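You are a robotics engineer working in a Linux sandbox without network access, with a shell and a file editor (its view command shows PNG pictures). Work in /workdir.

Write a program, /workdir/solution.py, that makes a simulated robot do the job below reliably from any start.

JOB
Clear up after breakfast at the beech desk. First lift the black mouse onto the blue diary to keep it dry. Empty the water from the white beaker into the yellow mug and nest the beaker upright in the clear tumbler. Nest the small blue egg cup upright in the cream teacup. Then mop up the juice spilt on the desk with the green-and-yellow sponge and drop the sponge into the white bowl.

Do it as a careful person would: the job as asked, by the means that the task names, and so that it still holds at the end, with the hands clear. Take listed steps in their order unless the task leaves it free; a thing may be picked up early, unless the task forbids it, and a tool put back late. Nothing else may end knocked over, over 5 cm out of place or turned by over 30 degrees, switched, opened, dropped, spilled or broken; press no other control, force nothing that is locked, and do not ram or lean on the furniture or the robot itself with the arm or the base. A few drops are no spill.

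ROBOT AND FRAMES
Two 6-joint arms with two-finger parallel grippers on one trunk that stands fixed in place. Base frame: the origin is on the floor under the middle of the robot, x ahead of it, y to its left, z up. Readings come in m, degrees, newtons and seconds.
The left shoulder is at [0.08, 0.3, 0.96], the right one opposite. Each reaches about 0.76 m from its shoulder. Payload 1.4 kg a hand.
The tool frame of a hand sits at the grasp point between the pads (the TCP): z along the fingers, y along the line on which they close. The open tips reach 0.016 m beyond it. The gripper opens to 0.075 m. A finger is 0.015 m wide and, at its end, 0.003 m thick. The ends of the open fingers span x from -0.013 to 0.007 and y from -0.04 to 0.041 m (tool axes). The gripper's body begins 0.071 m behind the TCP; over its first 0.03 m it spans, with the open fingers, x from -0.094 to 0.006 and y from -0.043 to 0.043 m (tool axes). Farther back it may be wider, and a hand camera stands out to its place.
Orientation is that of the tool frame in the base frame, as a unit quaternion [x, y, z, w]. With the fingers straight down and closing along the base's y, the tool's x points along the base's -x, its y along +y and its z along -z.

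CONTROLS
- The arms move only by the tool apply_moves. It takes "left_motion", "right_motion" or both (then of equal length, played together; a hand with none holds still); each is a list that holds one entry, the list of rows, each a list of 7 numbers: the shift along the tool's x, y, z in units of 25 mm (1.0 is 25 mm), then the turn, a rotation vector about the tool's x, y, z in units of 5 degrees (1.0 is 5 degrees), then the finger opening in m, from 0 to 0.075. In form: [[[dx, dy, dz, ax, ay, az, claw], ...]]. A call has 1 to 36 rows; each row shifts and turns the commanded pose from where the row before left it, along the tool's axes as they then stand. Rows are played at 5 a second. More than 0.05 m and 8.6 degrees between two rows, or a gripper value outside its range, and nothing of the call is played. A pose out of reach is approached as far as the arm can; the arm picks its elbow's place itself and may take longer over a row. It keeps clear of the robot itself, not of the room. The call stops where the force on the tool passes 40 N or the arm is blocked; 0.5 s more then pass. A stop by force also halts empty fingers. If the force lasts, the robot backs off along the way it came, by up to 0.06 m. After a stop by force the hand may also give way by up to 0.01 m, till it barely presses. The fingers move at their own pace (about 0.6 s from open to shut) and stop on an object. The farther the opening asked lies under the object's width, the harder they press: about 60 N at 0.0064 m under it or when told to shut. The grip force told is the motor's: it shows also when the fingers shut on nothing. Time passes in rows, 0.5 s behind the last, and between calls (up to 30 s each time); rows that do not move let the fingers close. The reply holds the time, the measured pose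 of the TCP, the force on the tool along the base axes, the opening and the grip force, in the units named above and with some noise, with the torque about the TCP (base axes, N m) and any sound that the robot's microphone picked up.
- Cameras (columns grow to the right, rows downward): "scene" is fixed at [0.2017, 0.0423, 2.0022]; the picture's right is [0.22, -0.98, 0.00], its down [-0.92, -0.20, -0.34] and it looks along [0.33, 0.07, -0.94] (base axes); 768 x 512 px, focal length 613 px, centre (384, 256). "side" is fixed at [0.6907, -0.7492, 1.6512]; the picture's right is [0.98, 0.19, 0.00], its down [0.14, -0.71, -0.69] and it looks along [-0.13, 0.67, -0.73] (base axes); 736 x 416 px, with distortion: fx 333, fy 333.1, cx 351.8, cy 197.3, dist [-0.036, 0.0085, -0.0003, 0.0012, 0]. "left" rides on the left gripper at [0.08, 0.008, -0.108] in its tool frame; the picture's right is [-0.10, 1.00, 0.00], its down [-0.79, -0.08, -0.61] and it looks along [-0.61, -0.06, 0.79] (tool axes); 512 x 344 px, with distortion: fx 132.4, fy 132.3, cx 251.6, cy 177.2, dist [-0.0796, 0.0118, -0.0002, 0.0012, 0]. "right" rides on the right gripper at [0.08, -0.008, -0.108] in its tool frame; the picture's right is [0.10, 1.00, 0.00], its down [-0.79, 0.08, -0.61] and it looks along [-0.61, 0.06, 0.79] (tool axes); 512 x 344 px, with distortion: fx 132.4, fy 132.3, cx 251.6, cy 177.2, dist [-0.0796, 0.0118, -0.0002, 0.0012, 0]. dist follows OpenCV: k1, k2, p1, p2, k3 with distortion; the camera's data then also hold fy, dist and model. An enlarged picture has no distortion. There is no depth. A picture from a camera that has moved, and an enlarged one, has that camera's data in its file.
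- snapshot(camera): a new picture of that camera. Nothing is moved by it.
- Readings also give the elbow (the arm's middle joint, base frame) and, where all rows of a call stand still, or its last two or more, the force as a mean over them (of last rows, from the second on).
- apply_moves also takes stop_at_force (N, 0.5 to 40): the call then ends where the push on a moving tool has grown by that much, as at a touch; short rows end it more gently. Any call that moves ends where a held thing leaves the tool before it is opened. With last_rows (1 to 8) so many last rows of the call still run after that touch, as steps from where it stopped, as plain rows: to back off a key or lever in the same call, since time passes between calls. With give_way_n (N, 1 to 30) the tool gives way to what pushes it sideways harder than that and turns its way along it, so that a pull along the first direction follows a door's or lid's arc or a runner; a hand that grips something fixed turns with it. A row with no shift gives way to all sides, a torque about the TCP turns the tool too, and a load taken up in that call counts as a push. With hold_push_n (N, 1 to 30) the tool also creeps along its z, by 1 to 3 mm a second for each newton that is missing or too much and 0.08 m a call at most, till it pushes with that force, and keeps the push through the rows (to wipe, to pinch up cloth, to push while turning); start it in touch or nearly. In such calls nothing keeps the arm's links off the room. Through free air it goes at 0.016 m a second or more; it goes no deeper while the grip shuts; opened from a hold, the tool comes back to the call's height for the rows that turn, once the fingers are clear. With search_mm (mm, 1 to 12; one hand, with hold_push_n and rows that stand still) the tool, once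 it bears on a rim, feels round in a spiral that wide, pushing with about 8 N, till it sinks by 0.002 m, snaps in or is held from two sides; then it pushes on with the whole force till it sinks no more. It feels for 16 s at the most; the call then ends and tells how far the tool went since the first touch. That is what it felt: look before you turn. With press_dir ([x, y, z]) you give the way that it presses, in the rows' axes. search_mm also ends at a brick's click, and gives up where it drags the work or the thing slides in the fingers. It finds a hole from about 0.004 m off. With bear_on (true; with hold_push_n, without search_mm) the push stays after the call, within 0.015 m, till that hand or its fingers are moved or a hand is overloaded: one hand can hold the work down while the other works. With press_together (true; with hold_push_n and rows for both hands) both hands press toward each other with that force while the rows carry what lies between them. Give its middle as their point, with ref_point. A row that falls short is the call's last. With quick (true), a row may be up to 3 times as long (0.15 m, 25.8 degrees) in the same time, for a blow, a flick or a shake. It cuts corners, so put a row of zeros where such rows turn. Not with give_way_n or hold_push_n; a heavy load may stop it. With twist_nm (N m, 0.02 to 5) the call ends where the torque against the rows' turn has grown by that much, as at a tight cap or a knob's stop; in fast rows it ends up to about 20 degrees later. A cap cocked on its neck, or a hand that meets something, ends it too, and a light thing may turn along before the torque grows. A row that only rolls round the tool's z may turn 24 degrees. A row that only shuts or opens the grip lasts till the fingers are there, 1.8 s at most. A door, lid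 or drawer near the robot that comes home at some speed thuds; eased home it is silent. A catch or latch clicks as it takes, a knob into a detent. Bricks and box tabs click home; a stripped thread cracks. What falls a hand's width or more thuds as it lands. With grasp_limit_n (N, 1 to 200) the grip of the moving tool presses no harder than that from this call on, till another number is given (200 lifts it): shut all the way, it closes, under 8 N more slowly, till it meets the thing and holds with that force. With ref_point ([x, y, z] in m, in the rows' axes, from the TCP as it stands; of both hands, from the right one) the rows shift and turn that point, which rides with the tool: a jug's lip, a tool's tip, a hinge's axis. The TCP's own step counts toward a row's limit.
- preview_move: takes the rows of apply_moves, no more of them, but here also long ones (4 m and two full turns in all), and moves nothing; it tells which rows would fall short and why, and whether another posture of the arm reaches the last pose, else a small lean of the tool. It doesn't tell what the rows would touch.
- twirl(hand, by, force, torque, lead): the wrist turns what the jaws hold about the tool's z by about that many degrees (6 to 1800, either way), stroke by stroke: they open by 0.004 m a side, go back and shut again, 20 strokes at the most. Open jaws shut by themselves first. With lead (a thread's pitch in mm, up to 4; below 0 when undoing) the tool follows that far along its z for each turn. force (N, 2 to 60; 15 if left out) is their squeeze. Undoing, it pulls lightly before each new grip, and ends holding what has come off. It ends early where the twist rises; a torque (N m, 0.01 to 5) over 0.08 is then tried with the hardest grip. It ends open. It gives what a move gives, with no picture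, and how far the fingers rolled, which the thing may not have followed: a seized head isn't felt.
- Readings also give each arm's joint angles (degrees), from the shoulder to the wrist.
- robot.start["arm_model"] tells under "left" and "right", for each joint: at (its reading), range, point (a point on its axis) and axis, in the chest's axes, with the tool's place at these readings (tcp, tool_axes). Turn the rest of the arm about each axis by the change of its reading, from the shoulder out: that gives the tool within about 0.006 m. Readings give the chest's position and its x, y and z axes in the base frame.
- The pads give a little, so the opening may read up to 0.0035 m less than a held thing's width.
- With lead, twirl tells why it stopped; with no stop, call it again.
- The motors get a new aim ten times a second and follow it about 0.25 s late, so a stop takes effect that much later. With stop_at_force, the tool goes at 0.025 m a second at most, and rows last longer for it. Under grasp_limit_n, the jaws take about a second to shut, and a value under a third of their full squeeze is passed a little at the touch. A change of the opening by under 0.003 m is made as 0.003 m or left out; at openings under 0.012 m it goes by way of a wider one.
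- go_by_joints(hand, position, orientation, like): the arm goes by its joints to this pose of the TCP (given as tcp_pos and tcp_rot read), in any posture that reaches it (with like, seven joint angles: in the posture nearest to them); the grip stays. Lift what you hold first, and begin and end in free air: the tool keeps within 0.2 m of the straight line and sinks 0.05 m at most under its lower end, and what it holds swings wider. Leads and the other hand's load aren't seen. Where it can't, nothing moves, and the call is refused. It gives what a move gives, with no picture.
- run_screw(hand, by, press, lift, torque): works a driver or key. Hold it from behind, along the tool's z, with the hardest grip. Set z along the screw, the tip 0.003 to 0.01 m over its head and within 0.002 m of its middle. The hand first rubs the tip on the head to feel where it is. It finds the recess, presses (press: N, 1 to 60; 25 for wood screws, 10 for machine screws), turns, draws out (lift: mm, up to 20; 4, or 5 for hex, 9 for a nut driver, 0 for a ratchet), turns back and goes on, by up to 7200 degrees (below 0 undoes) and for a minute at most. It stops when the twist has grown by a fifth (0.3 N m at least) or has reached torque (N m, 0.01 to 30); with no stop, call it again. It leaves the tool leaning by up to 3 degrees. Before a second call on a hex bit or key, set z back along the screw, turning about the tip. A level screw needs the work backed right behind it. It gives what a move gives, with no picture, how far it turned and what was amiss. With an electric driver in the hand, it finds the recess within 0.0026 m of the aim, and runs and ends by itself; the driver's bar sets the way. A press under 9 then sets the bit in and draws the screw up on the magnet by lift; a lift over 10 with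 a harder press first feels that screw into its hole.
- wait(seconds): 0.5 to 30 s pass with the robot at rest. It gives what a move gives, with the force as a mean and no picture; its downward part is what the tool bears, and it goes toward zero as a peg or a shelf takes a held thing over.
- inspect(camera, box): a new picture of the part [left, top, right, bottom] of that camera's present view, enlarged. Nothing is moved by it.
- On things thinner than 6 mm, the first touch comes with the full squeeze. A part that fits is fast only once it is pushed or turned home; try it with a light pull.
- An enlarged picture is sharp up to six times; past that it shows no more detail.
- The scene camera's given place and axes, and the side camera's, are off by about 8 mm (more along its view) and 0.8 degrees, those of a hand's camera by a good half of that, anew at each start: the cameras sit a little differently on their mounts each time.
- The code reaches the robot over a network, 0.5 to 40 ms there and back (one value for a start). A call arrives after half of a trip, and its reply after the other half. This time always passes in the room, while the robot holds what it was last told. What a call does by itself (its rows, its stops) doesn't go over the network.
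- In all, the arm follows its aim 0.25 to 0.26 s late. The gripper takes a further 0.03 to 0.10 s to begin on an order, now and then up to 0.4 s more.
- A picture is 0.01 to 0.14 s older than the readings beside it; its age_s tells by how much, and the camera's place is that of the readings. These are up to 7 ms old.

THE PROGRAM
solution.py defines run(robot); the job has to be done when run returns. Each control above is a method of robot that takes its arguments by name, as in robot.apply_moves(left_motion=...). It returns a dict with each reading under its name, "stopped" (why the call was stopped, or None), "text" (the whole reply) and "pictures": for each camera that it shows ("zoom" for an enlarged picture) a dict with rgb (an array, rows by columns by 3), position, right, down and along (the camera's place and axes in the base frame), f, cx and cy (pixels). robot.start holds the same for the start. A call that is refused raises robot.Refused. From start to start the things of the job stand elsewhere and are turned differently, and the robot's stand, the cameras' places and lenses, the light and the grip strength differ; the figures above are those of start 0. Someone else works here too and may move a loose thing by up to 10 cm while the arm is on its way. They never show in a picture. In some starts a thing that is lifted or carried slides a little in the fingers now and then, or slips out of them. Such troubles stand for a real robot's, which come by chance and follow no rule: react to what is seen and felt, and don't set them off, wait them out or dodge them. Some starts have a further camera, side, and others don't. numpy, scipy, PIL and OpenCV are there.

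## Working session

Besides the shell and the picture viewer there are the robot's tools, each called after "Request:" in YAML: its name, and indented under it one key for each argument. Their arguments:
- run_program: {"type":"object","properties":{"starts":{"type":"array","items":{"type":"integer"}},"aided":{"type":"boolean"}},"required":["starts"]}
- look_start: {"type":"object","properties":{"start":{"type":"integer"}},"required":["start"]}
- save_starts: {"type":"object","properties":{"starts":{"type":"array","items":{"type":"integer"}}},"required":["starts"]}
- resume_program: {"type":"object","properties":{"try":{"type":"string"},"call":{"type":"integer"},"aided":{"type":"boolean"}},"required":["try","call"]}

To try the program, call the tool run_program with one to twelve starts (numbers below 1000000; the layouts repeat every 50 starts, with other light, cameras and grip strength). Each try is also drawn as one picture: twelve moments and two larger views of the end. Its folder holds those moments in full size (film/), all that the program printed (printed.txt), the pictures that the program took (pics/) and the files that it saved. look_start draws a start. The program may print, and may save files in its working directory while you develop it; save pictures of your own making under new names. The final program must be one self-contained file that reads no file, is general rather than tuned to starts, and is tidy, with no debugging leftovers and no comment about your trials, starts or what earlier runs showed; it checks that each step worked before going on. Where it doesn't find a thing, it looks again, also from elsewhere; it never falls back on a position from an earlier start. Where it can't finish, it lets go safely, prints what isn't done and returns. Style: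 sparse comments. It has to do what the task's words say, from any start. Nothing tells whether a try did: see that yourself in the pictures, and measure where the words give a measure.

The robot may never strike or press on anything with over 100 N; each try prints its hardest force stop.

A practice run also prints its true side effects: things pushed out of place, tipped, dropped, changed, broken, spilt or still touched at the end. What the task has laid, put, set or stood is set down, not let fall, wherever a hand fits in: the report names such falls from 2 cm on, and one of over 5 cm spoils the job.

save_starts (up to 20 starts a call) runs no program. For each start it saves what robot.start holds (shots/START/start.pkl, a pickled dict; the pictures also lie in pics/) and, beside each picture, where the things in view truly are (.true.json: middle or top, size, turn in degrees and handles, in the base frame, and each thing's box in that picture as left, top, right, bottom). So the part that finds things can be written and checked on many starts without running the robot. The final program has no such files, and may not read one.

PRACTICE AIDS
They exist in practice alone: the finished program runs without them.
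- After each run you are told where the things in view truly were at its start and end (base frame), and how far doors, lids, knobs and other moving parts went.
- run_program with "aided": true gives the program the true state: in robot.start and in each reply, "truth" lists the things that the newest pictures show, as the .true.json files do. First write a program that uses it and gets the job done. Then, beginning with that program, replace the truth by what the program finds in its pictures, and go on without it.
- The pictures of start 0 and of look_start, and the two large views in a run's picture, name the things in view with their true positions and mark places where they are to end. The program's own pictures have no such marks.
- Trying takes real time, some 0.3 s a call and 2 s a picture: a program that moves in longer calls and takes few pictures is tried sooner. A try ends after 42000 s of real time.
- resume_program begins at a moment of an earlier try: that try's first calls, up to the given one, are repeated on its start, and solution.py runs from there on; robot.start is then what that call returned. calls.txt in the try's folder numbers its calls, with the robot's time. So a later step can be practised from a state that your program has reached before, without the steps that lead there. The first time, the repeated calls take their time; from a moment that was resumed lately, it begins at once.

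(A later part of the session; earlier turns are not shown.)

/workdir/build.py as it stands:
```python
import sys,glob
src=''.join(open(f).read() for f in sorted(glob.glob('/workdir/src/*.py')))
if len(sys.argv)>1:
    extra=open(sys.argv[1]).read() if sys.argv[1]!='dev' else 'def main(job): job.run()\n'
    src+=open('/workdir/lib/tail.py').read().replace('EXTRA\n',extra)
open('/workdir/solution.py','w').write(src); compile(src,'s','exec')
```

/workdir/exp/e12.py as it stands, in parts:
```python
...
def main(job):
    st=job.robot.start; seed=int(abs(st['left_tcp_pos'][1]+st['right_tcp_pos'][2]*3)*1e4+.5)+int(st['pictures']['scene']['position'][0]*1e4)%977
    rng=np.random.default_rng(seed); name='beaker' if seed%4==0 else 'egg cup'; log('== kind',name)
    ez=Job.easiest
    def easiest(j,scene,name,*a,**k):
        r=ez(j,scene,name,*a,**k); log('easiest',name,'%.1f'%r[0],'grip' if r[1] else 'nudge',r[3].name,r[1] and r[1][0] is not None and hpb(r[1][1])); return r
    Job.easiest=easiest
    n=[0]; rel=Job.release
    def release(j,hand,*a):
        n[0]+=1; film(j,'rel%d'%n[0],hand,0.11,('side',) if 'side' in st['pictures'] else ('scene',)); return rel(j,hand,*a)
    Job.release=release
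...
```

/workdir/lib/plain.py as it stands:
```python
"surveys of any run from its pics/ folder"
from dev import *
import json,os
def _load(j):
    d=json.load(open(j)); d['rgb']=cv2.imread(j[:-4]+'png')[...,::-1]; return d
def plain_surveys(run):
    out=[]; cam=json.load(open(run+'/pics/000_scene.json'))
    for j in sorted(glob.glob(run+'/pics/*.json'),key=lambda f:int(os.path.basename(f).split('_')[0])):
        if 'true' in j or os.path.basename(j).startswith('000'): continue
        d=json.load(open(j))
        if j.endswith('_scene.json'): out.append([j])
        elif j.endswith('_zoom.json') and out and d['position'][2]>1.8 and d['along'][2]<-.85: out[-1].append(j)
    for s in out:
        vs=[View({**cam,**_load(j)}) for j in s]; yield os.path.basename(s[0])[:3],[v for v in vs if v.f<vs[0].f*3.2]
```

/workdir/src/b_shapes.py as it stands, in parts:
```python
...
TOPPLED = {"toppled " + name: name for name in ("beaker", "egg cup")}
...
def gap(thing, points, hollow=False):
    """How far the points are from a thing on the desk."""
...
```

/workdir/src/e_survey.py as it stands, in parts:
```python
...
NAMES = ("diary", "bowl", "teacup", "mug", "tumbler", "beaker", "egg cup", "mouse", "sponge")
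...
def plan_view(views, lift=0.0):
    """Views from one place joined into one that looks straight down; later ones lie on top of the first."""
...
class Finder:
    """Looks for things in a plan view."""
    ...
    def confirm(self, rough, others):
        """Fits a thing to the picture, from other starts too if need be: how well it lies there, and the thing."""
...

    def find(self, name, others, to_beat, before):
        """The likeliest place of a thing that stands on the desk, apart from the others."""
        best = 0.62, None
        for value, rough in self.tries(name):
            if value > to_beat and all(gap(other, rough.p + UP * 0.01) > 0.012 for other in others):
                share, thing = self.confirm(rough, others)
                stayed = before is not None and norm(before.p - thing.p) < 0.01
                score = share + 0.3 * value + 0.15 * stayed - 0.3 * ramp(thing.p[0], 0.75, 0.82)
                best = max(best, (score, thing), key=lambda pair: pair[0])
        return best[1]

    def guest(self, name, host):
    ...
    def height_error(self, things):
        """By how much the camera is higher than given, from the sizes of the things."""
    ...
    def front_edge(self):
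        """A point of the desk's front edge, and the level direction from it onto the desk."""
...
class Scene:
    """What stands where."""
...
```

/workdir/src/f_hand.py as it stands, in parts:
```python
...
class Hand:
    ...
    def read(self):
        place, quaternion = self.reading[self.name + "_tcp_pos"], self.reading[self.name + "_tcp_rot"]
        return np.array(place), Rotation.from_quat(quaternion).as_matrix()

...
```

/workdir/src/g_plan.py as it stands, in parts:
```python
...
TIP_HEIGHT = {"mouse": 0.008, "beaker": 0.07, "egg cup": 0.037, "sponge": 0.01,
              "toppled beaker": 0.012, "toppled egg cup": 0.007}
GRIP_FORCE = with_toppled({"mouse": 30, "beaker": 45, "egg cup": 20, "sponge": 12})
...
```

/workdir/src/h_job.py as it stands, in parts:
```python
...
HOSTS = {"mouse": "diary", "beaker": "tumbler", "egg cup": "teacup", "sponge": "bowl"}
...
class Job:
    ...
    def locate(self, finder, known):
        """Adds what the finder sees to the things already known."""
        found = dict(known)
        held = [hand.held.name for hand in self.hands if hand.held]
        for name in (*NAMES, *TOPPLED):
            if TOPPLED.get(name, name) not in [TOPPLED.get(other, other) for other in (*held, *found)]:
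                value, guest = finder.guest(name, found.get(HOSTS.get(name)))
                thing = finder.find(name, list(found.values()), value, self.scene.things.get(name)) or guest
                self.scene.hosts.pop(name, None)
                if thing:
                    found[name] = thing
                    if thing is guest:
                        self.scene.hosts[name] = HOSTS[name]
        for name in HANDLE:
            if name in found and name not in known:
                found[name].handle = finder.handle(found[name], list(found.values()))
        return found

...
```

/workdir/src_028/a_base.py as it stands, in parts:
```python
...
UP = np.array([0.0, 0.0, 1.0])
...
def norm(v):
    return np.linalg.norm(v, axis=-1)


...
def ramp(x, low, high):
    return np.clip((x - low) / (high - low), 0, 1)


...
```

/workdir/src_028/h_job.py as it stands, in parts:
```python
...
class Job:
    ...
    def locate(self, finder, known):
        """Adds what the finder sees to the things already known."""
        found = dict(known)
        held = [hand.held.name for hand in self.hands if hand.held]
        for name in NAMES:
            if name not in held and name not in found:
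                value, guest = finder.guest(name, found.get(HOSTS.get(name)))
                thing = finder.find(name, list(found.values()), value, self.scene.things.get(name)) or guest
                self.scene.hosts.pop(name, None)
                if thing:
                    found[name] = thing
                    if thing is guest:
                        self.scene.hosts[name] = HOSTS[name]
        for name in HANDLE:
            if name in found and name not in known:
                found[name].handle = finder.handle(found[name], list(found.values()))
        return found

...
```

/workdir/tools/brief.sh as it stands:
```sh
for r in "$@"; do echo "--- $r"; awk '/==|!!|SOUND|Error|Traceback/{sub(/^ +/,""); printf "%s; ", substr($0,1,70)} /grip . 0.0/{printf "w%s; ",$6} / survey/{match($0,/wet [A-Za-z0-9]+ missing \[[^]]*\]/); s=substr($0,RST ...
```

```bash
cd /workdir && cat lib/ed.py && python3 - <<'E'
def rep(f,a,b):
    s=open(f).read(); assert s.count(a)==1,(f,s.count(a),a); open(f,'w').write(s.replace(a,b))
rep('src/e_survey.py','''    def find(self, name, others, to_beat, before):
        """The likeliest place of a thing that stands on the desk, apart from the others."""
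        best = 0.62, None
        for value, rough in self.tries(name):
            if value > to_beat and all(gap(other, rough.p + UP * 0.01) > 0.012 for other in others):
                share, thing = self.confirm(rough, others)
                stayed = before is not None and norm(before.p - thing.p) < 0.01
                score = share + 0.3 * value + 0.15 * stayed - 0.3 * ramp(thing.p[0], 0.75, 0.82)
                best = max(best, (score, thing), key=lambda pair: pair[0])
        return best[1]
''','''    def likeliest(self, tries, others, before, least):
        best = least, None
        for value, rough in tries:
            if all(gap(other, rough.p + UP * 0.01) > 0.012 for other in others):
                share, thing = self.confirm(rough, others)
                stayed = before is not None and norm(before.p - thing.p) < 0.01
                score = share + 0.3 * value + 0.15 * stayed - 0.3 * ramp(thing.p[0], 0.75, 0.82)
                best = max(best, (score, thing), key=lambda pair: pair[0])
        return best

    def find(self, name, others, to_beat, before, edge=None):
        """The likeliest place of a thing on the desk, apart from the others. A cup may have fallen over."""
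        score, thing = self.likeliest([pair for pair in self.tries(name) if pair[0] > to_beat], others, before, 0.62)
        if edge and not to_beat and score < 1.1 and name in TOPPLED.values():
            tries = [(value, rough) for value, rough in self.tries("toppled " + name)
                     if value > 0.35 and (rough.p - edge[0]) @ edge[1] > 0]
            thing = self.likeliest(tries, others, None, max(score + 0.03, 0.8))[1] or thing
        return thing
''')
rep('src/h_job.py','''        for name in (*NAMES, *TOPPLED):
            if TOPPLED.get(name, name) not in [TOPPLED.get(other, other) for other in (*held, *found)]:
                value, guest = finder.guest(name, found.get(HOSTS.get(name)))
                thing = finder.find(name, list(found.values()), value, self.scene.things.get(name)) or guest
                self.scene.hosts.pop(name, None)
                if thing:
                    found[name] = thing
''','''        for name in NAMES:
            if name not in [TOPPLED.get(other, other) for other in (*held, *found)]:
                value, guest = finder.guest(name, found.get(HOSTS.get(name)))
                before = self.scene.things.get(name)
                thing = finder.find(name, list(found.values()), value, before, self.scene.edge) or guest
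                self.scene.hosts.pop(name, None)
                if thing:
                    found[thing.name] = thing
''')
E
cat > tools/relocate.py <<'E'
import sys,time
sys.path.insert(0,'/workdir/lib')
from plain import *
def one(run,step):
    J=Job.__new__(Job); J.hands=[]; J.scene=Scene(); lift=None; out=[]
    for i,(tag,views) in enumerate(plain_surveys(run)):
        if i%step: continue
        if lift is None:
            F=Finder(plan_view(views)); lift=F.height_error(list(J.locate(F,{}).values()))
        F=Finder(plan_view(views,lift)); J.scene.edge=J.scene.edge or F.front_edge(); J.scene.hosts={}; T=J.scene.things=J.locate(F,{})
        out.append(tag+':'+''.join(('G' if n in J.scene.hosts else 'u' if n in T else 'T' if 'toppled '+n in T else '-') for n in('beaker','egg cup')))
    print(run[5:],*out,flush=True)
for run in sys.argv[2:]: one(run,int(sys.argv[1]))
E
export OMP_NUM_THREADS=1; (timeout 570 python3 tools/relocate.py 1 runs/031_start{13,9,3,5,21,0,18,92} > /tmp/b1.txt 2>&1 &  timeout 570 python3 tools/relocate.py 1 runs/029_start4? runs/030_* > /tmp/b2.txt 2>&1; wait); cat /tmp/b1.txt /tmp/b2.txt
```

```text
def sub(path,a,b,new):
    path='/workdir/'+path; s=open(path).read(); i=s.index(a); j=s.index(b,i) if b else len(s); open(path,'w').write(s[:i]+new+s[j:])
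def rep(path,old,new):
    path='/workdir/'+path; s=open(path).read(); assert s.count(old)==1,(path,old,s.count(old)); open(path,'w').write(s.replace(old,new))
031_start13 003:uu 051:uT 088:uT 099:uT 110:uT 121:uT 132:uT 155:uT 178:uT 201:uT 223:uT 245:uT 267:uT 274:uT
031_start9 003:uu 049:uT 084:uT 095:uT 106:uT 117:uT 128:uT 151:uT 174:uT 184:uT 194:uT 217:u- 246:u- 253:u-
031_start3 003:uu 049:uT 085:uT 120:uu 154:uT 187:uT 197:uT 207:uT 217:uT 239:uT 261:uT 283:uT 293:uT 303:uT 325:uT 332:uT
031_start5 003:uu 049:uT 060:uT 071:uT 082:uT 093:uT 117:uT 141:uT 164:uT 175:uT 185:uT 208:uT 215:uT
031_start21 003:uu 049:uT 060:uT 071:uT 082:uT 101:uT 128:uT 139:uT 162:uT 173:uT 196:uT 206:uT 213:uT
031_start0 003:uu 067:uu 099:Tu 135:uu 165:Tu 198:Tu 232:uu 266:Gu
031_start18 003:uu 069:uu 105:Tu 142:uu 172:Tu 204:Tu 238:uu 269:Gu
031_start92 003:uu 067:uu 101:Tu 138:uu 170:Tu 202:Tu 236:uu 267:Gu
029_start40 003:uu 051:uu 103:Gu 116:Gu 154:GG 192:GG 212:GG
029_start41 003:uu 053:uu 105:Gu 143:GG 162:GG 200:GG 225:GG 244:GG
029_start42 003:uu 051:uu 102:Gu 129:GT 159:GT 167:GT 191:GT 208:GT 248:GT 269:GT
029_start43 003:uu 051:uu 105:Gu 141:GG 180:GG 200:GG
029_start44 003:uu 037:uu 073:uu 125:Gu 161:GG 181:GG 219:GG 238:GG
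029_start45 003:uu 051:uu 076:uu 127:Gu 164:GG 183:GG 220:GG 240:GG
029_start46 003:uu 050:uu 075:-u 112:Gu 145:G- 169:G- 194:Gu 227:GG 244:GG 286:GG 305:GG
029_start47 003:uu 037:uu 073:uu 098:-u 136:Gu 172:GG 192:GG 231:GG 252:GG
029_start48 003:uu 036:uu 076:uu 128:Gu 163:GG 201:GG 221:GG
029_start49 003:uu 050:uu 075:uu 129:Gu 162:GG 181:GG 219:GG 239:GG
030_start0 003:uu 033:uu 051:uu 069:uu 108:uG
030_start13 003:uu 033:uu 050:uu 067:uu 107:uG
030_start18 003:uu 070:uu 086:uu 102:uu 135:Gu
030_start21 003:uu 033:uu 050:uu 067:uu 107:uG
030_start3 003:uu 032:uu 049:uu 066:uu 104:uG
030_start5 003:uu 070:uu 085:uu 100:uu 132:Gu
030_start9 003:uu 033:uu 050:uu 067:uu 105:uG
030_start92 003:uu 070:uu 086:uu 102:uu 135:Gu
```

```bash
cd /workdir && sed -i "s/name='beaker' if seed%4==0 else 'egg cup'/name='egg cup'/" exp/e12.py && python3 build.py exp/e12.py
```

```text
(no output)
```

Request:
run_program:
  starts: [3,5,9,13,21,0,26,92]
  aided: true

```text
start 3: the program ran to its end; ended at 58 s after 47 calls; force stops 0; side effects: egg cup tipped; picture: runs/032_start3/film.png
truly, at the start (base frame, m): computer mouse middle [0.624, -0.343, 0.81], turned -115.0 degrees; diary middle [0.525, -0.487, 0.8], turned 2.0 degrees; tape water cup middle [0.592, 0.051, 0.835], turned 147.0 degrees; mug middle [0.574, -0.064, 0.837], turned -176.0 degrees; tumbler middle [0.57, 0.16, 0.836], turned -90.0 degrees; egg cup middle [0.512, -0.35, 0.821], turned -5.0 degrees; teacup middle [0.594, -0.19, 0.821], turned 42.0 degrees; sponge middle [0.682, 0.253, 0.806]; cereal bowl middle [0.544, 0.432, 0.824], turned 95.0 degrees; audio lead middle [0.726, -0.401, 0.792]; keyboard minus key middle [0.751, -0.233, 0.82], slid to -0.0 (shut 0.0, open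 0.002); keyboard plus key middle [0.751, -0.193, 0.82], slid to -0.0 (shut 0.0, open 0.002); keyboard right key middle [0.779, -0.233, 0.82], slid to -0.0 (shut 0.0, open 0.002); keyboard left key middle [0.779, -0.193, 0.82], slid to -0.0 (shut 0.0, open 0.002); memory stick dock middle [0.76, 0.48, 0.802], turned -90.0 degrees; keyboard key y middle [0.768, 0.116, 0.817], slid to -0.0 (shut 0.0, open 0.002)
truly, at the end (base frame, m): computer mouse middle [0.624, -0.343, 0.81], turned -115.0 degrees; diary middle [0.525, -0.487, 0.8], turned 2.0 degrees; tape water cup middle [0.592, 0.051, 0.835], turned 147.0 degrees; mug middle [0.574, -0.064, 0.837], turned -176.0 degrees; tumbler middle [0.57, 0.16, 0.836], turned -90.0 degrees; egg cup middle [0.564, -0.279, 0.813], turned -121.0 degrees; teacup middle [0.594, -0.19, 0.821], turned 42.0 degrees; sponge middle [0.682, 0.253, 0.806]; cereal bowl middle [0.544, 0.432, 0.824], turned 95.0 degrees
truly, parts that move: keyboard minus key slides from 0 (shut) to 2 (open) mm: -0 at the start, -0 to -0 on the way, -0 at the end; keyboard plus key slides from 0 (shut) to 2 (open) mm: -0 at the start, -0 to -0 on the way, -0 at the end; keyboard right key slides from 0 (shut) to 2 (open) mm: -0 at the start, -0 to -0 on the way, -0 at the end; keyboard left key slides from 0 (shut) to 2 (open) mm: -0 at the start, -0 to -0 on the way, -0 at the end; keyboard key y slides from 0 (shut) to 2 (open) mm: -0 at the start, -0 to -0 on the way, -0 at the end; keyboard down key slides from 0 (shut) to 2 (open) mm: -0 at the start, -0 to -0 on the way, -0 at the end; keyboard up key slides from 0 (shut) to 2 (open) mm: -0 at the start, -0 to -0 on the way, -0 at the end; keyboard key x slides from 0 (shut) to 2 (open) mm: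 -0 at the start, -0 to -0 on the way, -0 at the end
egg cup None
sim 58 real 483

start 5: the program ran to its end; ended at 280 s after 226 calls; force stops 0; side effects: egg cup tipped; picture: runs/032_start5/film.png
truly, at the start (base frame, m): computer mouse middle [0.641, -0.241, 0.81], turned 104.0 degrees; diary middle [0.525, -0.387, 0.8], turned 2.0 degrees; tape water cup middle [0.662, 0.197, 0.835], turned 115.0 degrees; mug middle [0.557, 0.037, 0.837], turned 26.0 degrees; tumbler middle [0.51, 0.187, 0.836], turned -104.0 degrees; egg cup middle [0.484, -0.203, 0.821], turned -83.0 degrees; teacup middle [0.598, -0.112, 0.821], turned 92.0 degrees; sponge middle [0.649, 0.361, 0.806]; cereal bowl middle [0.554, 0.546, 0.824], turned -114.0 degrees; audio lead middle [0.726, -0.301, 0.792]; keyboard key y middle [0.768, 0.216, 0.817], slid to -0.0 (shut 0.0, open 0.002); keyboard space key middle [0.743, 0.132, 0.818], slid to -0.0 (shut 0.0, open 0.002); keyboard key x middle [0.768, 0.196, 0.817], slid to -0.0 (shut 0.0, open 0.002); keyboard minus key middle [0.751, -0.133, 0.82], slid to -0.0 (shut 0.0, open 0.002); keyboard key c middle [0.768, 0.177, 0.818], slid to -0.0 (shut 0.0, open 0.002); keyboard key v middle [0.768, 0.157, 0.818], slid to -0.0 (shut 0.0, open 0.002)
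truly, at the end (base frame, m): computer mouse middle [0.641, -0.241, 0.81], turned 104.0 degrees; diary middle [0.525, -0.387, 0.8], turned 2.0 degrees; tape water cup middle [0.662, 0.197, 0.835], turned 115.0 degrees; mug middle [0.557, 0.037, 0.837], turned 26.0 degrees; tumbler middle [0.51, 0.187, 0.836], turned -104.0 degrees; egg cup middle [0.539, -0.188, 0.813], turned -84.0 degrees; teacup middle [0.598, -0.112, 0.821], turned 92.0 degrees; sponge middle [0.649, 0.361, 0.806]; cereal bowl middle [0.554, 0.546, 0.824], turned -114.0 degrees; audio lead middle [0.726, -0.301, 0.792]
truly, parts that move: keyboard key y slides from 0 (shut) to 2 (open) mm: -0 at the start, -0 to -0 on the way, -0 at the end; keyboard space key slides from 0 (shut) to 2 (open) mm: -0 at the start, -0 to -0 on the way, -0 at the end; keyboard key x slides from 0 (shut) to 2 (open) mm: -0 at the start, -0 to -0 on the way, -0 at the end; keyboard minus key slides from 0 (shut) to 2 (open) mm: -0 at the start, -0 to -0 on the way, -0 at the end; keyboard key c slides from 0 (shut) to 2 (open) mm: -0 at the start, -0 to -0 on the way, -0 at the end; keyboard key v slides from 0 (shut) to 2 (open) mm: -0 at the start, -0 to -0 on the way, -0 at the end; keyboard plus key slides from 0 (shut) to 2 (open) mm: -0 at the start, -0 to -0 on the way, -0 at the end; keyboard right key slides from 0 (shut) to 2 (open) mm: -0 at the start, -0 to -0 on the way, -0 at the end
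egg cup None
sim 280 real 2339

start 9: the program ran to its end; ended at 145 s after 120 calls; force stops 0; side effects: egg cup tipped; picture: runs/032_start9/film.png
truly, at the start (base frame, m): computer mouse middle [0.63, -0.404, 0.81], turned 173.0 degrees; diary middle [0.525, -0.537, 0.8], turned 2.0 degrees; tape water cup middle [0.665, -0.049, 0.835], turned -93.0 degrees; mug middle [0.55, -0.07, 0.837], turned 34.0 degrees; tumbler middle [0.52, 0.076, 0.836], turned -170.0 degrees; egg cup middle [0.512, -0.393, 0.821], turned -168.0 degrees; teacup middle [0.545, -0.254, 0.821], turned -156.0 degrees; sponge middle [0.676, 0.224, 0.806]; cereal bowl middle [0.641, 0.468, 0.824], turned -94.0 degrees; amplifier middle [0.634, 0.54, 0.696], turned -90.0 degrees; memory stick dock middle [0.76, 0.43, 0.802], turned -90.0 degrees; desk pedestal first drawer middle [0.619, 0.522, 0.579], slid to 0.0 (shut 0.0, open 0.296); keyboard key y middle [0.768, 0.066, 0.817], slid to -0.0 (shut 0.0, open 0.002)
truly, at the end (base frame, m): computer mouse middle [0.631, -0.404, 0.81], turned 170.0 degrees; diary middle [0.525, -0.537, 0.8], turned 2.0 degrees; tape water cup middle [0.665, -0.049, 0.835], turned -93.0 degrees; mug middle [0.55, -0.07, 0.837], turned 34.0 degrees; tumbler middle [0.52, 0.076, 0.836], turned -170.0 degrees; egg cup middle [0.575, -0.311, 0.813], turned -80.0 degrees; teacup middle [0.545, -0.254, 0.821], turned -156.0 degrees; sponge middle [0.676, 0.224, 0.806]; cereal bowl middle [0.641, 0.468, 0.824], turned -94.0 degrees
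truly, parts that move: desk pedestal first drawer slides from 0 (shut) to 296 (open) mm: 0 at the start, 0 to 0 on the way, 0 at the end; keyboard key y slides from 0 (shut) to 2 (open) mm: -0 at the start, -0 to -0 on the way, -0 at the end; keyboard key x slides from 0 (shut) to 2 (open) mm: -0 at the start, -0 to -0 on the way, -0 at the end; keyboard key a slides from 0 (shut) to 2 (open) mm: -0 at the start, -0 to -0 on the way, -0 at the end; keyboard key c slides from 0 (shut) to 2 (open) mm: -0 at the start, -0 to -0 on the way, -0 at the end; keyboard key s slides from 0 (shut) to 2 (open) mm: -0 at the start, -0 to -0 on the way, -0 at the end; keyboard minus key slides from 0 (shut) to 2 (open) mm: -0 at the start, -0 to -0 on the way, -0 at the end; keyboard plus key slides from 0 (shut) to 2 (open) mm: -0 at the start, -0 to -0 on the way, -0 at the end
egg cup None
sim 145 real 1190

start 13: the program ran to its end; ended at 291 s after 242 calls; force stops 0; side effects: none; picture: runs/032_start13/film.png
truly, at the start (base frame, m): computer mouse middle [0.633, -0.243, 0.81], turned -100.0 degrees; diary middle [0.525, -0.387, 0.8], turned 2.0 degrees; tape water cup middle [0.531, 0.123, 0.835], turned 146.0 degrees; mug middle [0.629, 0.01, 0.837], turned 172.0 degrees; tumbler middle [0.562, 0.239, 0.836], turned -69.0 degrees; egg cup middle [0.482, -0.233, 0.821], turned 15.0 degrees; teacup middle [0.633, -0.121, 0.821], turned 101.0 degrees; sponge middle [0.633, 0.392, 0.806]; cereal bowl middle [0.558, 0.562, 0.824], turned 47.0 degrees; audio lead middle [0.726, -0.301, 0.792]; keyboard key y middle [0.768, 0.216, 0.817], slid to -0.0 (shut 0.0, open 0.002); keyboard space key middle [0.743, 0.132, 0.818], slid to -0.0 (shut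 0.0, open 0.002); keyboard key x middle [0.768, 0.196, 0.817], slid to -0.0 (shut 0.0, open 0.002); keyboard minus key middle [0.751, -0.133, 0.82], slid to -0.0 (shut 0.0, open 0.002); keyboard key c middle [0.768, 0.177, 0.818], slid to -0.0 (shut 0.0, open 0.002); keyboard key v middle [0.768, 0.157, 0.818], slid to -0.0 (shut 0.0, open 0.002)
truly, at the end (base frame, m): computer mouse middle [0.633, -0.243, 0.81], turned -100.0 degrees; diary middle [0.525, -0.387, 0.8], turned 2.0 degrees; tape water cup middle [0.531, 0.123, 0.835], turned 146.0 degrees; mug middle [0.629, 0.01, 0.837], turned 172.0 degrees; tumbler middle [0.562, 0.239, 0.836], turned -69.0 degrees; egg cup middle [0.635, -0.135, 0.828], turned -29.0 degrees; teacup middle [0.632, -0.123, 0.821], turned 104.0 degrees; sponge middle [0.633, 0.392, 0.806]; cereal bowl middle [0.558, 0.562, 0.824], turned 47.0 degrees
truly, parts that move: keyboard key y slides from 0 (shut) to 2 (open) mm: -0 at the start, -0 to -0 on the way, -0 at the end; keyboard space key slides from 0 (shut) to 2 (open) mm: -0 at the start, -0 to -0 on the way, -0 at the end; keyboard key x slides from 0 (shut) to 2 (open) mm: -0 at the start, -0 to -0 on the way, -0 at the end; keyboard minus key slides from 0 (shut) to 2 (open) mm: -0 at the start, -0 to -0 on the way, -0 at the end; keyboard key c slides from 0 (shut) to 2 (open) mm: -0 at the start, -0 to -0 on the way, -0 at the end; keyboard key v slides from 0 (shut) to 2 (open) mm: -0 at the start, -0 to -0 on the way, -0 at the end; keyboard plus key slides from 0 (shut) to 2 (open) mm: -0 at the start, -0 to -0 on the way, -0 at the end; keyboard right key slides from 0 (shut) to 2 (open) mm: -0 at the start, -0 to -0 on the way, -0 at the end
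egg cup None
sim 290 real 2458

start 21: the program ran to its end; ended at 398 s after 327 calls; force stops 0; side effects: none; picture: runs/032_start21/film.png
truly, at the start (base frame, m): computer mouse middle [0.608, -0.302, 0.81], turned 36.0 degrees; diary middle [0.525, -0.437, 0.8], turned 2.0 degrees; tape water cup middle [0.598, 0.116, 0.835], turned 84.0 degrees; mug middle [0.563, -0.022, 0.837], turned -7.0 degrees; tumbler middle [0.499, 0.162, 0.836], turned -161.0 degrees; egg cup middle [0.505, -0.259, 0.821], turned -98.0 degrees; teacup middle [0.55, -0.149, 0.821], turned 163.0 degrees; sponge middle [0.675, 0.342, 0.806]; cereal bowl middle [0.561, 0.471, 0.824], turned 88.0 degrees; audio lead middle [0.726, -0.351, 0.792]; keyboard minus key middle [0.751, -0.183, 0.82], slid to -0.0 (shut 0.0, open 0.002); keyboard plus key middle [0.751, -0.143, 0.82], slid to -0.0 (shut 0.0, open 0.002); keyboard key y middle [0.768, 0.166, 0.817], slid to -0.0 (shut 0.0, open 0.002); keyboard right key middle [0.779, -0.183, 0.82], slid to -0.0 (shut 0.0, open 0.002); keyboard key x middle [0.768, 0.146, 0.817], slid to -0.0 (shut 0.0, open 0.002); keyboard space key middle [0.743, 0.082, 0.818], slid to -0.0 (shut 0.0, open 0.002)
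truly, at the end (base frame, m): computer mouse middle [0.612, -0.304, 0.81], turned 32.0 degrees; diary middle [0.525, -0.437, 0.8], turned 2.0 degrees; tape water cup middle [0.598, 0.116, 0.835], turned 84.0 degrees; mug middle [0.563, -0.022, 0.837], turned -7.0 degrees; tumbler middle [0.499, 0.162, 0.836], turned -161.0 degrees; egg cup middle [0.561, -0.153, 0.828], turned -154.0 degrees; teacup middle [0.55, -0.15, 0.821], turned 163.0 degrees; sponge middle [0.675, 0.342, 0.806]; cereal bowl middle [0.561, 0.471, 0.824], turned 88.0 degrees
truly, parts that move: keyboard minus key slides from 0 (shut) to 2 (open) mm: -0 at the start, -0 to -0 on the way, -0 at the end; keyboard plus key slides from 0 (shut) to 2 (open) mm: -0 at the start, -0 to -0 on the way, -0 at the end; keyboard key y slides from 0 (shut) to 2 (open) mm: -0 at the start, -0 to -0 on the way, -0 at the end; keyboard right key slides from 0 (shut) to 2 (open) mm: -0 at the start, -0 to -0 on the way, -0 at the end; keyboard key x slides from 0 (shut) to 2 (open) mm: -0 at the start, -0 to -0 on the way, -0 at the end; keyboard space key slides from 0 (shut) to 2 (open) mm: -0 at the start, -0 to -0 on the way, -0 at the end; keyboard left key slides from 0 (shut) to 2 (open) mm: -0 at the start, -0 to -0 on the way, -0 at the end; keyboard down key slides from 0 (shut) to 2 (open) mm: -0 at the start, -0 to -0 on the way, -0 at the end
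egg cup None
sim 398 real 3252

start 0: the program ran to its end; ended at 367 s after 308 calls; force stops 0; side effects: none; picture: runs/032_start0/film.png
truly, at the start (base frame, m): computer mouse middle [0.678, -0.3, 0.81], turned 85.0 degrees; diary middle [0.575, -0.437, 0.8], turned 2.0 degrees; tape water cup middle [0.577, 0.125, 0.835], turned -91.0 degrees; mug middle [0.588, -0.018, 0.837], turned -29.0 degrees; tumbler middle [0.696, 0.198, 0.836], turned -40.0 degrees; egg cup middle [0.543, -0.268, 0.821], turned 97.0 degrees; teacup middle [0.631, -0.166, 0.821], turned -174.0 degrees; sponge middle [0.731, 0.357, 0.806]; cereal bowl middle [0.598, 0.549, 0.824], turned -69.0 degrees; audio lead middle [0.776, -0.351, 0.792]; keyboard minus key middle [0.801, -0.183, 0.82], slid to -0.0 (shut 0.0, open 0.002); keyboard plus key middle [0.801, -0.143, 0.82], slid to -0.0 (shut 0.0, open 0.002); keyboard key y middle [0.818, 0.166, 0.817], slid to -0.0 (shut 0.0, open 0.002)
truly, at the end (base frame, m): computer mouse middle [0.678, -0.3, 0.81], turned 85.0 degrees; diary middle [0.575, -0.437, 0.8], turned 2.0 degrees; tape water cup middle [0.577, 0.125, 0.835], turned -91.0 degrees; mug middle [0.588, -0.018, 0.837], turned -29.0 degrees; tumbler middle [0.696, 0.198, 0.836], turned -40.0 degrees; egg cup middle [0.644, -0.165, 0.828], turned 53.0 degrees; teacup middle [0.631, -0.166, 0.821], turned -174.0 degrees; sponge middle [0.731, 0.357, 0.806]; cereal bowl middle [0.598, 0.549, 0.824], turned -69.0 degrees
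truly, parts that move: keyboard minus key slides from 0 (shut) to 2 (open) mm: -0 at the start, -0 to -0 on the way, -0 at the end; keyboard plus key slides from 0 (shut) to 2 (open) mm: -0 at the start, -0 to -0 on the way, -0 at the end; keyboard key y slides from 0 (shut) to 2 (open) mm: -0 at the start, -0 to -0 on the way, -0 at the end; keyboard key x slides from 0 (shut) to 2 (open) mm: -0 at the start, -0 to -0 on the way, -0 at the end; keyboard key c slides from 0 (shut) to 2 (open) mm: -0 at the start, -0 to -0 on the way, -0 at the end; keyboard space key slides from 0 (shut) to 2 (open) mm: -0 at the start, -0 to -0 on the way, -0 at the end; keyboard key a slides from 0 (shut) to 2 (open) mm: -0 at the start, -0 to -0 on the way, -0 at the end; keyboard key s slides from 0 (shut) to 2 (open) mm: -0 at the start, -0 to -0 on the way, -0 at the end
egg cup None
sim 367 real 3102

start 26: the program ran to its end; ended at 413 s after 333 calls; force stops 0; side effects: none; picture: runs/032_start26/film.png
truly, at the start (base frame, m): computer mouse middle [0.651, -0.284, 0.81], turned -165.0 degrees; diary middle [0.525, -0.437, 0.8], turned 2.0 degrees; tape water cup middle [0.656, 0.179, 0.835], turned 33.0 degrees; mug middle [0.59, -0.013, 0.837], turned 147.0 degrees; tumbler middle [0.546, 0.127, 0.836], turned 74.0 degrees; egg cup middle [0.552, -0.315, 0.821], turned 110.0 degrees; teacup middle [0.503, -0.16, 0.821], turned 102.0 degrees; sponge middle [0.701, 0.409, 0.806]; cereal bowl middle [0.581, 0.584, 0.824], turned 174.0 degrees; audio lead middle [0.726, -0.351, 0.792]; keyboard minus key middle [0.751, -0.183, 0.82], slid to -0.0 (shut 0.0, open 0.002); keyboard plus key middle [0.751, -0.143, 0.82], slid to -0.0 (shut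 0.0, open 0.002); keyboard key y middle [0.768, 0.166, 0.817], slid to -0.0 (shut 0.0, open 0.002); keyboard right key middle [0.779, -0.183, 0.82], slid to -0.0 (shut 0.0, open 0.002); keyboard key x middle [0.768, 0.146, 0.817], slid to -0.0 (shut 0.0, open 0.002); keyboard space key middle [0.743, 0.082, 0.818], slid to -0.0 (shut 0.0, open 0.002)
truly, at the end (base frame, m): computer mouse middle [0.651, -0.284, 0.81], turned -166.0 degrees; diary middle [0.525, -0.437, 0.8], turned 2.0 degrees; tape water cup middle [0.656, 0.179, 0.835], turned 33.0 degrees; mug middle [0.59, -0.013, 0.837], turned 147.0 degrees; tumbler middle [0.546, 0.127, 0.836], turned 74.0 degrees; egg cup middle [0.506, -0.171, 0.828], turned 53.0 degrees; teacup middle [0.503, -0.16, 0.821], turned 102.0 degrees; sponge middle [0.701, 0.409, 0.806]; cereal bowl middle [0.581, 0.584, 0.824], turned 174.0 degrees
truly, parts that move: keyboard minus key slides from 0 (shut) to 2 (open) mm: -0 at the start, -0 to -0 on the way, -0 at the end; keyboard plus key slides from 0 (shut) to 2 (open) mm: -0 at the start, -0 to -0 on the way, -0 at the end; keyboard key y slides from 0 (shut) to 2 (open) mm: -0 at the start, -0 to -0 on the way, -0 at the end; keyboard right key slides from 0 (shut) to 2 (open) mm: -0 at the start, -0 to -0 on the way, -0 at the end; keyboard key x slides from 0 (shut) to 2 (open) mm: -0 at the start, -0 to -0 on the way, -0 at the end; keyboard space key slides from 0 (shut) to 2 (open) mm: -0 at the start, -0 to -0 on the way, -0 at the end; keyboard left key slides from 0 (shut) to 2 (open) mm: -0 at the start, -0 to -0 on the way, -0 at the end; keyboard down key slides from 0 (shut) to 2 (open) mm: -0 at the start, -0 to -0 on the way, -0 at the end
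egg cup None
sim 413 real 3446

start 92: the program ran to its end; ended at 373 s after 304 calls; force stops 0; side effects: none; picture: runs/032_start92/film.png
truly, at the start (base frame, m): computer mouse middle [0.677, -0.307, 0.81], turned -74.0 degrees; diary middle [0.575, -0.437, 0.8], turned 2.0 degrees; tape water cup middle [0.562, 0.134, 0.835], turned -32.0 degrees; mug middle [0.572, -0.029, 0.837], turned -75.0 degrees; tumbler middle [0.708, 0.202, 0.836], turned -173.0 degrees; egg cup middle [0.535, -0.242, 0.821], turned 48.0 degrees; teacup middle [0.678, -0.168, 0.821], turned -94.0 degrees; sponge middle [0.743, 0.332, 0.806]; cereal bowl middle [0.597, 0.482, 0.824], turned -63.0 degrees; audio lead middle [0.776, -0.351, 0.792]; keyboard minus key middle [0.801, -0.183, 0.82], slid to -0.0 (shut 0.0, open 0.002); keyboard plus key middle [0.801, -0.143, 0.82], slid to -0.0 (shut 0.0, open 0.002); keyboard key y middle [0.818, 0.166, 0.817], slid to -0.0 (shut 0.0, open 0.002)
truly, at the end (base frame, m): computer mouse middle [0.677, -0.307, 0.81], turned -74.0 degrees; diary middle [0.575, -0.437, 0.8], turned 2.0 degrees; tape water cup middle [0.562, 0.134, 0.835], turned -32.0 degrees; mug middle [0.572, -0.029, 0.837], turned -75.0 degrees; tumbler middle [0.708, 0.202, 0.836], turned -173.0 degrees; egg cup middle [0.679, -0.155, 0.828], turned -14.0 degrees; teacup middle [0.678, -0.168, 0.821], turned -94.0 degrees; sponge middle [0.743, 0.332, 0.806]; cereal bowl middle [0.597, 0.482, 0.824], turned -63.0 degrees
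truly, parts that move: keyboard minus key slides from 0 (shut) to 2 (open) mm: -0 at the start, -0 to -0 on the way, -0 at the end; keyboard plus key slides from 0 (shut) to 2 (open) mm: -0 at the start, -0 to -0 on the way, -0 at the end; keyboard key y slides from 0 (shut) to 2 (open) mm: -0 at the start, -0 to -0 on the way, -0 at the end; keyboard key x slides from 0 (shut) to 2 (open) mm: -0 at the start, -0 to -0 on the way, -0 at the end; keyboard key c slides from 0 (shut) to 2 (open) mm: -0 at the start, -0 to -0 on the way, -0 at the end; keyboard space key slides from 0 (shut) to 2 (open) mm: -0 at the start, -0 to -0 on the way, -0 at the end; keyboard key a slides from 0 (shut) to 2 (open) mm: -0 at the start, -0 to -0 on the way, -0 at the end; keyboard key s slides from 0 (shut) to 2 (open) mm: -0 at the start, -0 to -0 on the way, -0 at the end
egg cup None
sim 373 real 3100
```

```bash
cd /workdir && sh tools/brief.sh runs/032_* | sed 's/\[s\([0-9]*\) wet [0-9]*/[s\1/; s/array//; s/toppled egg cup/T/g; s/missing .*egg cup.*\]\]/-]/; s/790. \]/]/' | tr '\n' ' ' | sed 's/--- /\n\n/g' | cut -c1-1900; for s in 3 5 9; do grep survey runs/032_start$s/log.txt | tail -1 | cut -c1-250; done
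```

```text
runs/032_start0 0.0 kind egg cup; [s001] 22.4 grasp right egg cup; w48.4; 36.1 stage right -102 [ 565.4 -237.5  ] [-101.8  -13.3    0. ]; [s012 -] 59.7 staged [('T', ([ 558.2, -243. ]), -103)]; 59.7 grasp right T; w46.3; 77.5 set_aside right ; 77.5 put right spot; [s021] 101.0 cycle 0 UP; 101.0 grasp right egg cup; w48.4; 118.0 stage right 107 [ 565.1 -308.6  ] [107.   -7.2   0. ]; [s030 -] 139.4 grasp right T; w46.8; 156.4 stage right 117 [ 564.7 -319.2  ] [-59.4  35.2  -0.1]; [s038 -] 170.7 staged [('T', ([ 563.3, -321.9]), 118)]; 170.7 grasp right T; w46.8; 188.5 set_aside right ; 188.5 put right spot; [s047] 211.0 cycle 1 UP; 211.0 grasp right egg cup; w47.6; 228.0 stage right 111 [ 569.1 -251.1  ] [110.7  -3.2   0.1]; [s056 -] 256.8 grasp right T; w47.8; 275.4 stage right 141 [ 561.6 -307.7  ] [-38.7  25.1   6.3]; [s065 -] 291.7 staged [('T', ([ 562.3, -309.7]), 141)]; 291.7 grasp right T; w46.8; 308.5 set_aside right ; 308.5 put right spot; [s074] 330.7 cycle 2 UP; 330.7 grasp right egg cup; w47.1; 346.3 put right teacup; [s085] 

runs/032_start13 0.0 kind egg cup; [s001] 23.6 grasp right egg cup; w47.9; 37.4 stage right 25 [ 525.5 -193.3  ] [25.3 15.  -0.2]; [s012 -] 59.1 staged [('T', ([ 537. , -178.6]), 26)]; 59.1 grasp right T; w47.7; 76.7 set_aside right ; 76.7 put right spot; [s022 -] 97.9 grasp right T; w47.3; 117.3 !! Trouble the right hand was stopped: stopped in row 8 (right h; [s027 -] 127.4 grasp right T; w48.2; 147.1 set_aside right ; 147.1 put right spot; [s036 -] 166.2 grasp right T; w47.9; 183.3 set_aside right ; 183.3 put right spot; 186.7 !! Trouble the right hand was stopped: stopped in row 7 (right h; [s042 -] 191.6 grasp right T; w45.9; 210.6 set_aside right ; 210.6 put right spot; 211.9 !! Trouble the right hand was stopped: stopped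 in row 1 (right h; [s048 -] 221.2 cycle 0 DOWN; 221.2 grasp right T; w46.8; 241.4 set_aside right ; 241.4 put right spot; [s056] 258.1 grasp right egg cup; w47.5; 273.8 put right teacup; [s065] 

runs/032_start21 0.0 kind egg cup; [s001] 22.9 grasp right egg cup; w47.4; 35.9 stage right 3 [ 526.7 -349.6  ] [ 2.8 11.2 -0.1]; [s012 -] 56.0 staged [('T', ([ 538.5, -353.7]), 1)]; 56.0 grasp right T; w48.3; 71.9 set_aside right ; 71.9 put right spot; [s021 -] 92.1 grasp right T; w46.2; 112.2 set_aside right ; 112.2 put right spot; [s030] 134.4 cycle 0 UP; 134.4 grasp right egg cup; w47.6; 150.4 stage right -40 [ 531.1 -267.6  ] [-39.9  14.4  -0.3]; [s039 -] 171.7 grasp right T; w47.4; 188.6 stage right -100 [ 532.8 -346.8  ] [-100.6   30.1    0.1; [s048 -] 208.8 staged [('T', ([ 532.8, -347.7]), -100)]; 208.8 grasp right T; w46.5; 227.3 set_aside right ; 227.3 put right spot; [s057] 246.7 cycle 1 UP; 246.7 grasp right egg cup; w47.1; 263.8 stage right -75 [ 529.4 -344.2  ] [-75.2  10.2  -0.1]; [s066 -] 286.2 grasp right T; w47.1; 304.8 stage right -91 [ 536.6 -338.3  ] [-91.3  29.3   0.1]; [s075 -] 322.4 staged [('T', ([ 536.3, -339.5]), -91)]; 322.4 grasp right T; w46.9; 341.7 set_aside right ; 341.7 put right spot; [s084] 361.0 cycle 2 UP; 361.0 grasp right egg cup; w47.4; 377.8 put right teacup; [s094] 

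runs/032_start26 0.0 kind egg cup; [s001] 23.4 grasp right egg cup; w48.0; 39.4 stage right -120 [ 517.6 -280.8  ] [-120.4   -8.4   -0. ]; [s014 -] 61.8 staged [('T', ([ 529. , -303.6]), -116)]; 61.8 grasp right T; w46.4; 81.4 set_aside right ; 81.4 put right spot; [s024] 105.4 cycle 0 UP; 105.4 grasp right egg cup; w47.6; 121.3 stage right 120 [ 566.9 -302.9  ] [119.9  -7.1   0. ]; [s033 -] 142.6 grasp right T; w48.0; 159.1 stage right 107 [ 570.6 -269.6  ] [-71.9  20.    6. ]; [s041 -] 174.1 staged [('T', ([ 582. , -264.4]), 106)]; 174.1 grasp right T; w46.0; 193.6 set_aside right ; 193.6 put right spot; [s050] 213.1 cycle 1 UP; 213.1 grasp right egg cup; w48.4; 229.3 stage right 84 [ 529.3 -305.5  ] [83.3 -6.6  0.1]; [s060 -] 253.6 grasp right T; w48.4; 271.5 stage right -60 [ 567.4 -262.2  ] [-62.2  16.1   0.6]; [s069 -] 297.9 staged [('T', ([ 565.8, -263.7]), -61)]; 297.9 grasp right T; w47.6; 316.4 set_aside right ; 316.4 put right spot; [s078 -] 334.2 grasp right T; w46.8; 357.1 set_aside right ; 357.1 put right spot; [s087] 379.3 cycle 2 UP; 379.3 grasp right egg cup; w47.6; 395.6 put right teacup; [s097] 

runs/032_start3 0.0 kind egg cup; [s001] 22.7 grasp right egg cup; w48.4; 36.1 stage right -45 [ 550.7 -274.6  ] [-45.1  13.4   0.1]; [s011] 58.2 staged []; 58.2 cycle 0 UP; 58.2 !! Trouble no hand gets at the egg cup; 58.2 staged []; 58.2 cycle 1 UP; 58.2 !! Trouble no hand gets at the egg cup; 58.2 staged []; 58.2 cycle 2 UP; 

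runs/032_start5 0.0 kind egg cup; [s001] 23.1 grasp right egg cup; w48.1; 36.2 stage right 96 [ 526.2 -249.7  ] [96.9 -0.3 -0.2]; [s011 -] 56.2 staged [('T', ([ 520.7, -237.2]), 98)]; 56.2 grasp right T; w46.4; 74.2 set_aside right ; 74.2 put right spot; [s020] 98.4 cycle 0 UP; 98.4 grasp right egg cup; w47.9; 114.8 stage right -103 [ 548.5 -247.6  ] [-103.2   -4.6    0. ; [s029 -] 136.8 grasp right T; w47.3; 154.3 stage right -84 [ 516.6 -169.   ] [95.4 30.   0.2]; [s038 -] 171.4 staged [('T', ([ 516. , -170.9]), -85)]; 171.4 grasp right T; w47.3; 189.7 set_aside right ; 189.7 put right spot; [s046] 209.2 cycle 1 UP; 209.2 grasp right egg cup; w47.9; 226.2 stage right -42 [ 523.8 -250.3  ] [-41.4  10.6  -0. ]; [s054 -] 247.7 grasp right T; w48.1; 264.3 stage right 2 [ 531.1 -193.1  ] [10.3 35.2  6.3]; [s063] 280.0 staged []; 280.0 cycle 2 UP; 

runs/032_start9 0.0 kind egg cup; [s001] 23.1 grasp right egg cup; w48.0; 36.8 stage right -68 [ 528.7 -327.   ] [-68.4  11.5   0. ]; [s011 -] 56.0 staged [('T', ([ 531.8, -345.1]), -70)]; 56.0 grasp right T; w48.0; 73.2 set_aside right ; 73.2 put right spot; [s019 -] 93.8 grasp right T; 107.4 !! Trouble the teacup is not where it was; [s024 -] 115.2 grasp right T; w47.5; 135.7 set_aside right ; 135.7 put right spot; 138.7 !! Trouble the right hand was stopped: stopped in row 5 (right h; [s031] 144.9 cycle 0 UP; 144.9 !! Trouble no hand gets at the egg cup; 144.9 staged []; 144.9 cycle 1 UP; 144.9 !! Trouble no hand gets at the egg cup; 144.9 staged []; 144.9 cycle 2 UP; 

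runs/032_start92 0.0 kind egg cup; [s001] 22.8 grasp right egg cup; w47.6; 37.0 stage right 115 [ 568.7 -321.8  ] [115.4  -4.2  -0. ]; [s012 -] 59.7 staged [('T', ([ 559.3, -313.2]), 117)]; 59.7 grasp right T; w47.4; 78.0 set_aside right ; 78.0 put right spot; [s021] 102.8 cycle 0 UP; 102.8 grasp right egg cup; w48.0; 119.1 stage right 108 [ 577.3 -301.1  ] [108.4 -11.3   0. ]; [s029 -] 138.7 grasp right T; w47.6; 155.8 stage right 134 [ 568.3 -206.1  ] [-42.4  35.1  -0.3]; [s038 -] 173.1 staged [('T', ([ 567.3, -206.2]), 134)]; 173.1 grasp right T; w46.8; 191.1 set_aside right ; 191.1 put right spot; [s047] 214.5 cycle 1 UP; 214.5 grasp right egg cup; w47.6; 232.6 stage right -115 [ 572.9 -262.2  ] [-114.8   -8.7   -0. ; [s056 -] 257.4 grasp right T; w46.6; 275.0 stage right 158 [ 567.6 -156.1  ] [-22.3  30.2  -0.1]; [s065 -] 296.1 staged [('T', ([ 565.4, -157.1]), 158)]; 296.1 grasp right T; w47.8; 313.3 set_aside right ; 313.3 put right spot; [s074] 334.1 cycle 2 UP; 334.1 grasp right egg cup; w48.2; 352.0 put right teacup; [s084] 
  58.2 survey011 ['egg cup'] wet 845 missing [] dia(523,-489,4) bow(540,432) tea(582,-200) mug(589,-64) tum(567,161) bea(589,51) egg(573,-213) mou(622,-345,155) spo(679,254,164)
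 280.0 survey063 ['egg cup'] wet 829 missing [] dia(516,-391,4) bow(548,544) tea(590,-127) mug(534,27) tum(503,187) bea(655,196) egg(582,-141) mou(633,-244,14) spo(642,360,158)
 144.9 survey031 ['egg cup'] wet 793 missing [] dia(520,-538,4) bow(634,470) tea(550,-249) mug(529,-80) tum(514,77) bea(659,-48) egg(564,-256) mou(625,-405,80) spo(670,226,14)
```

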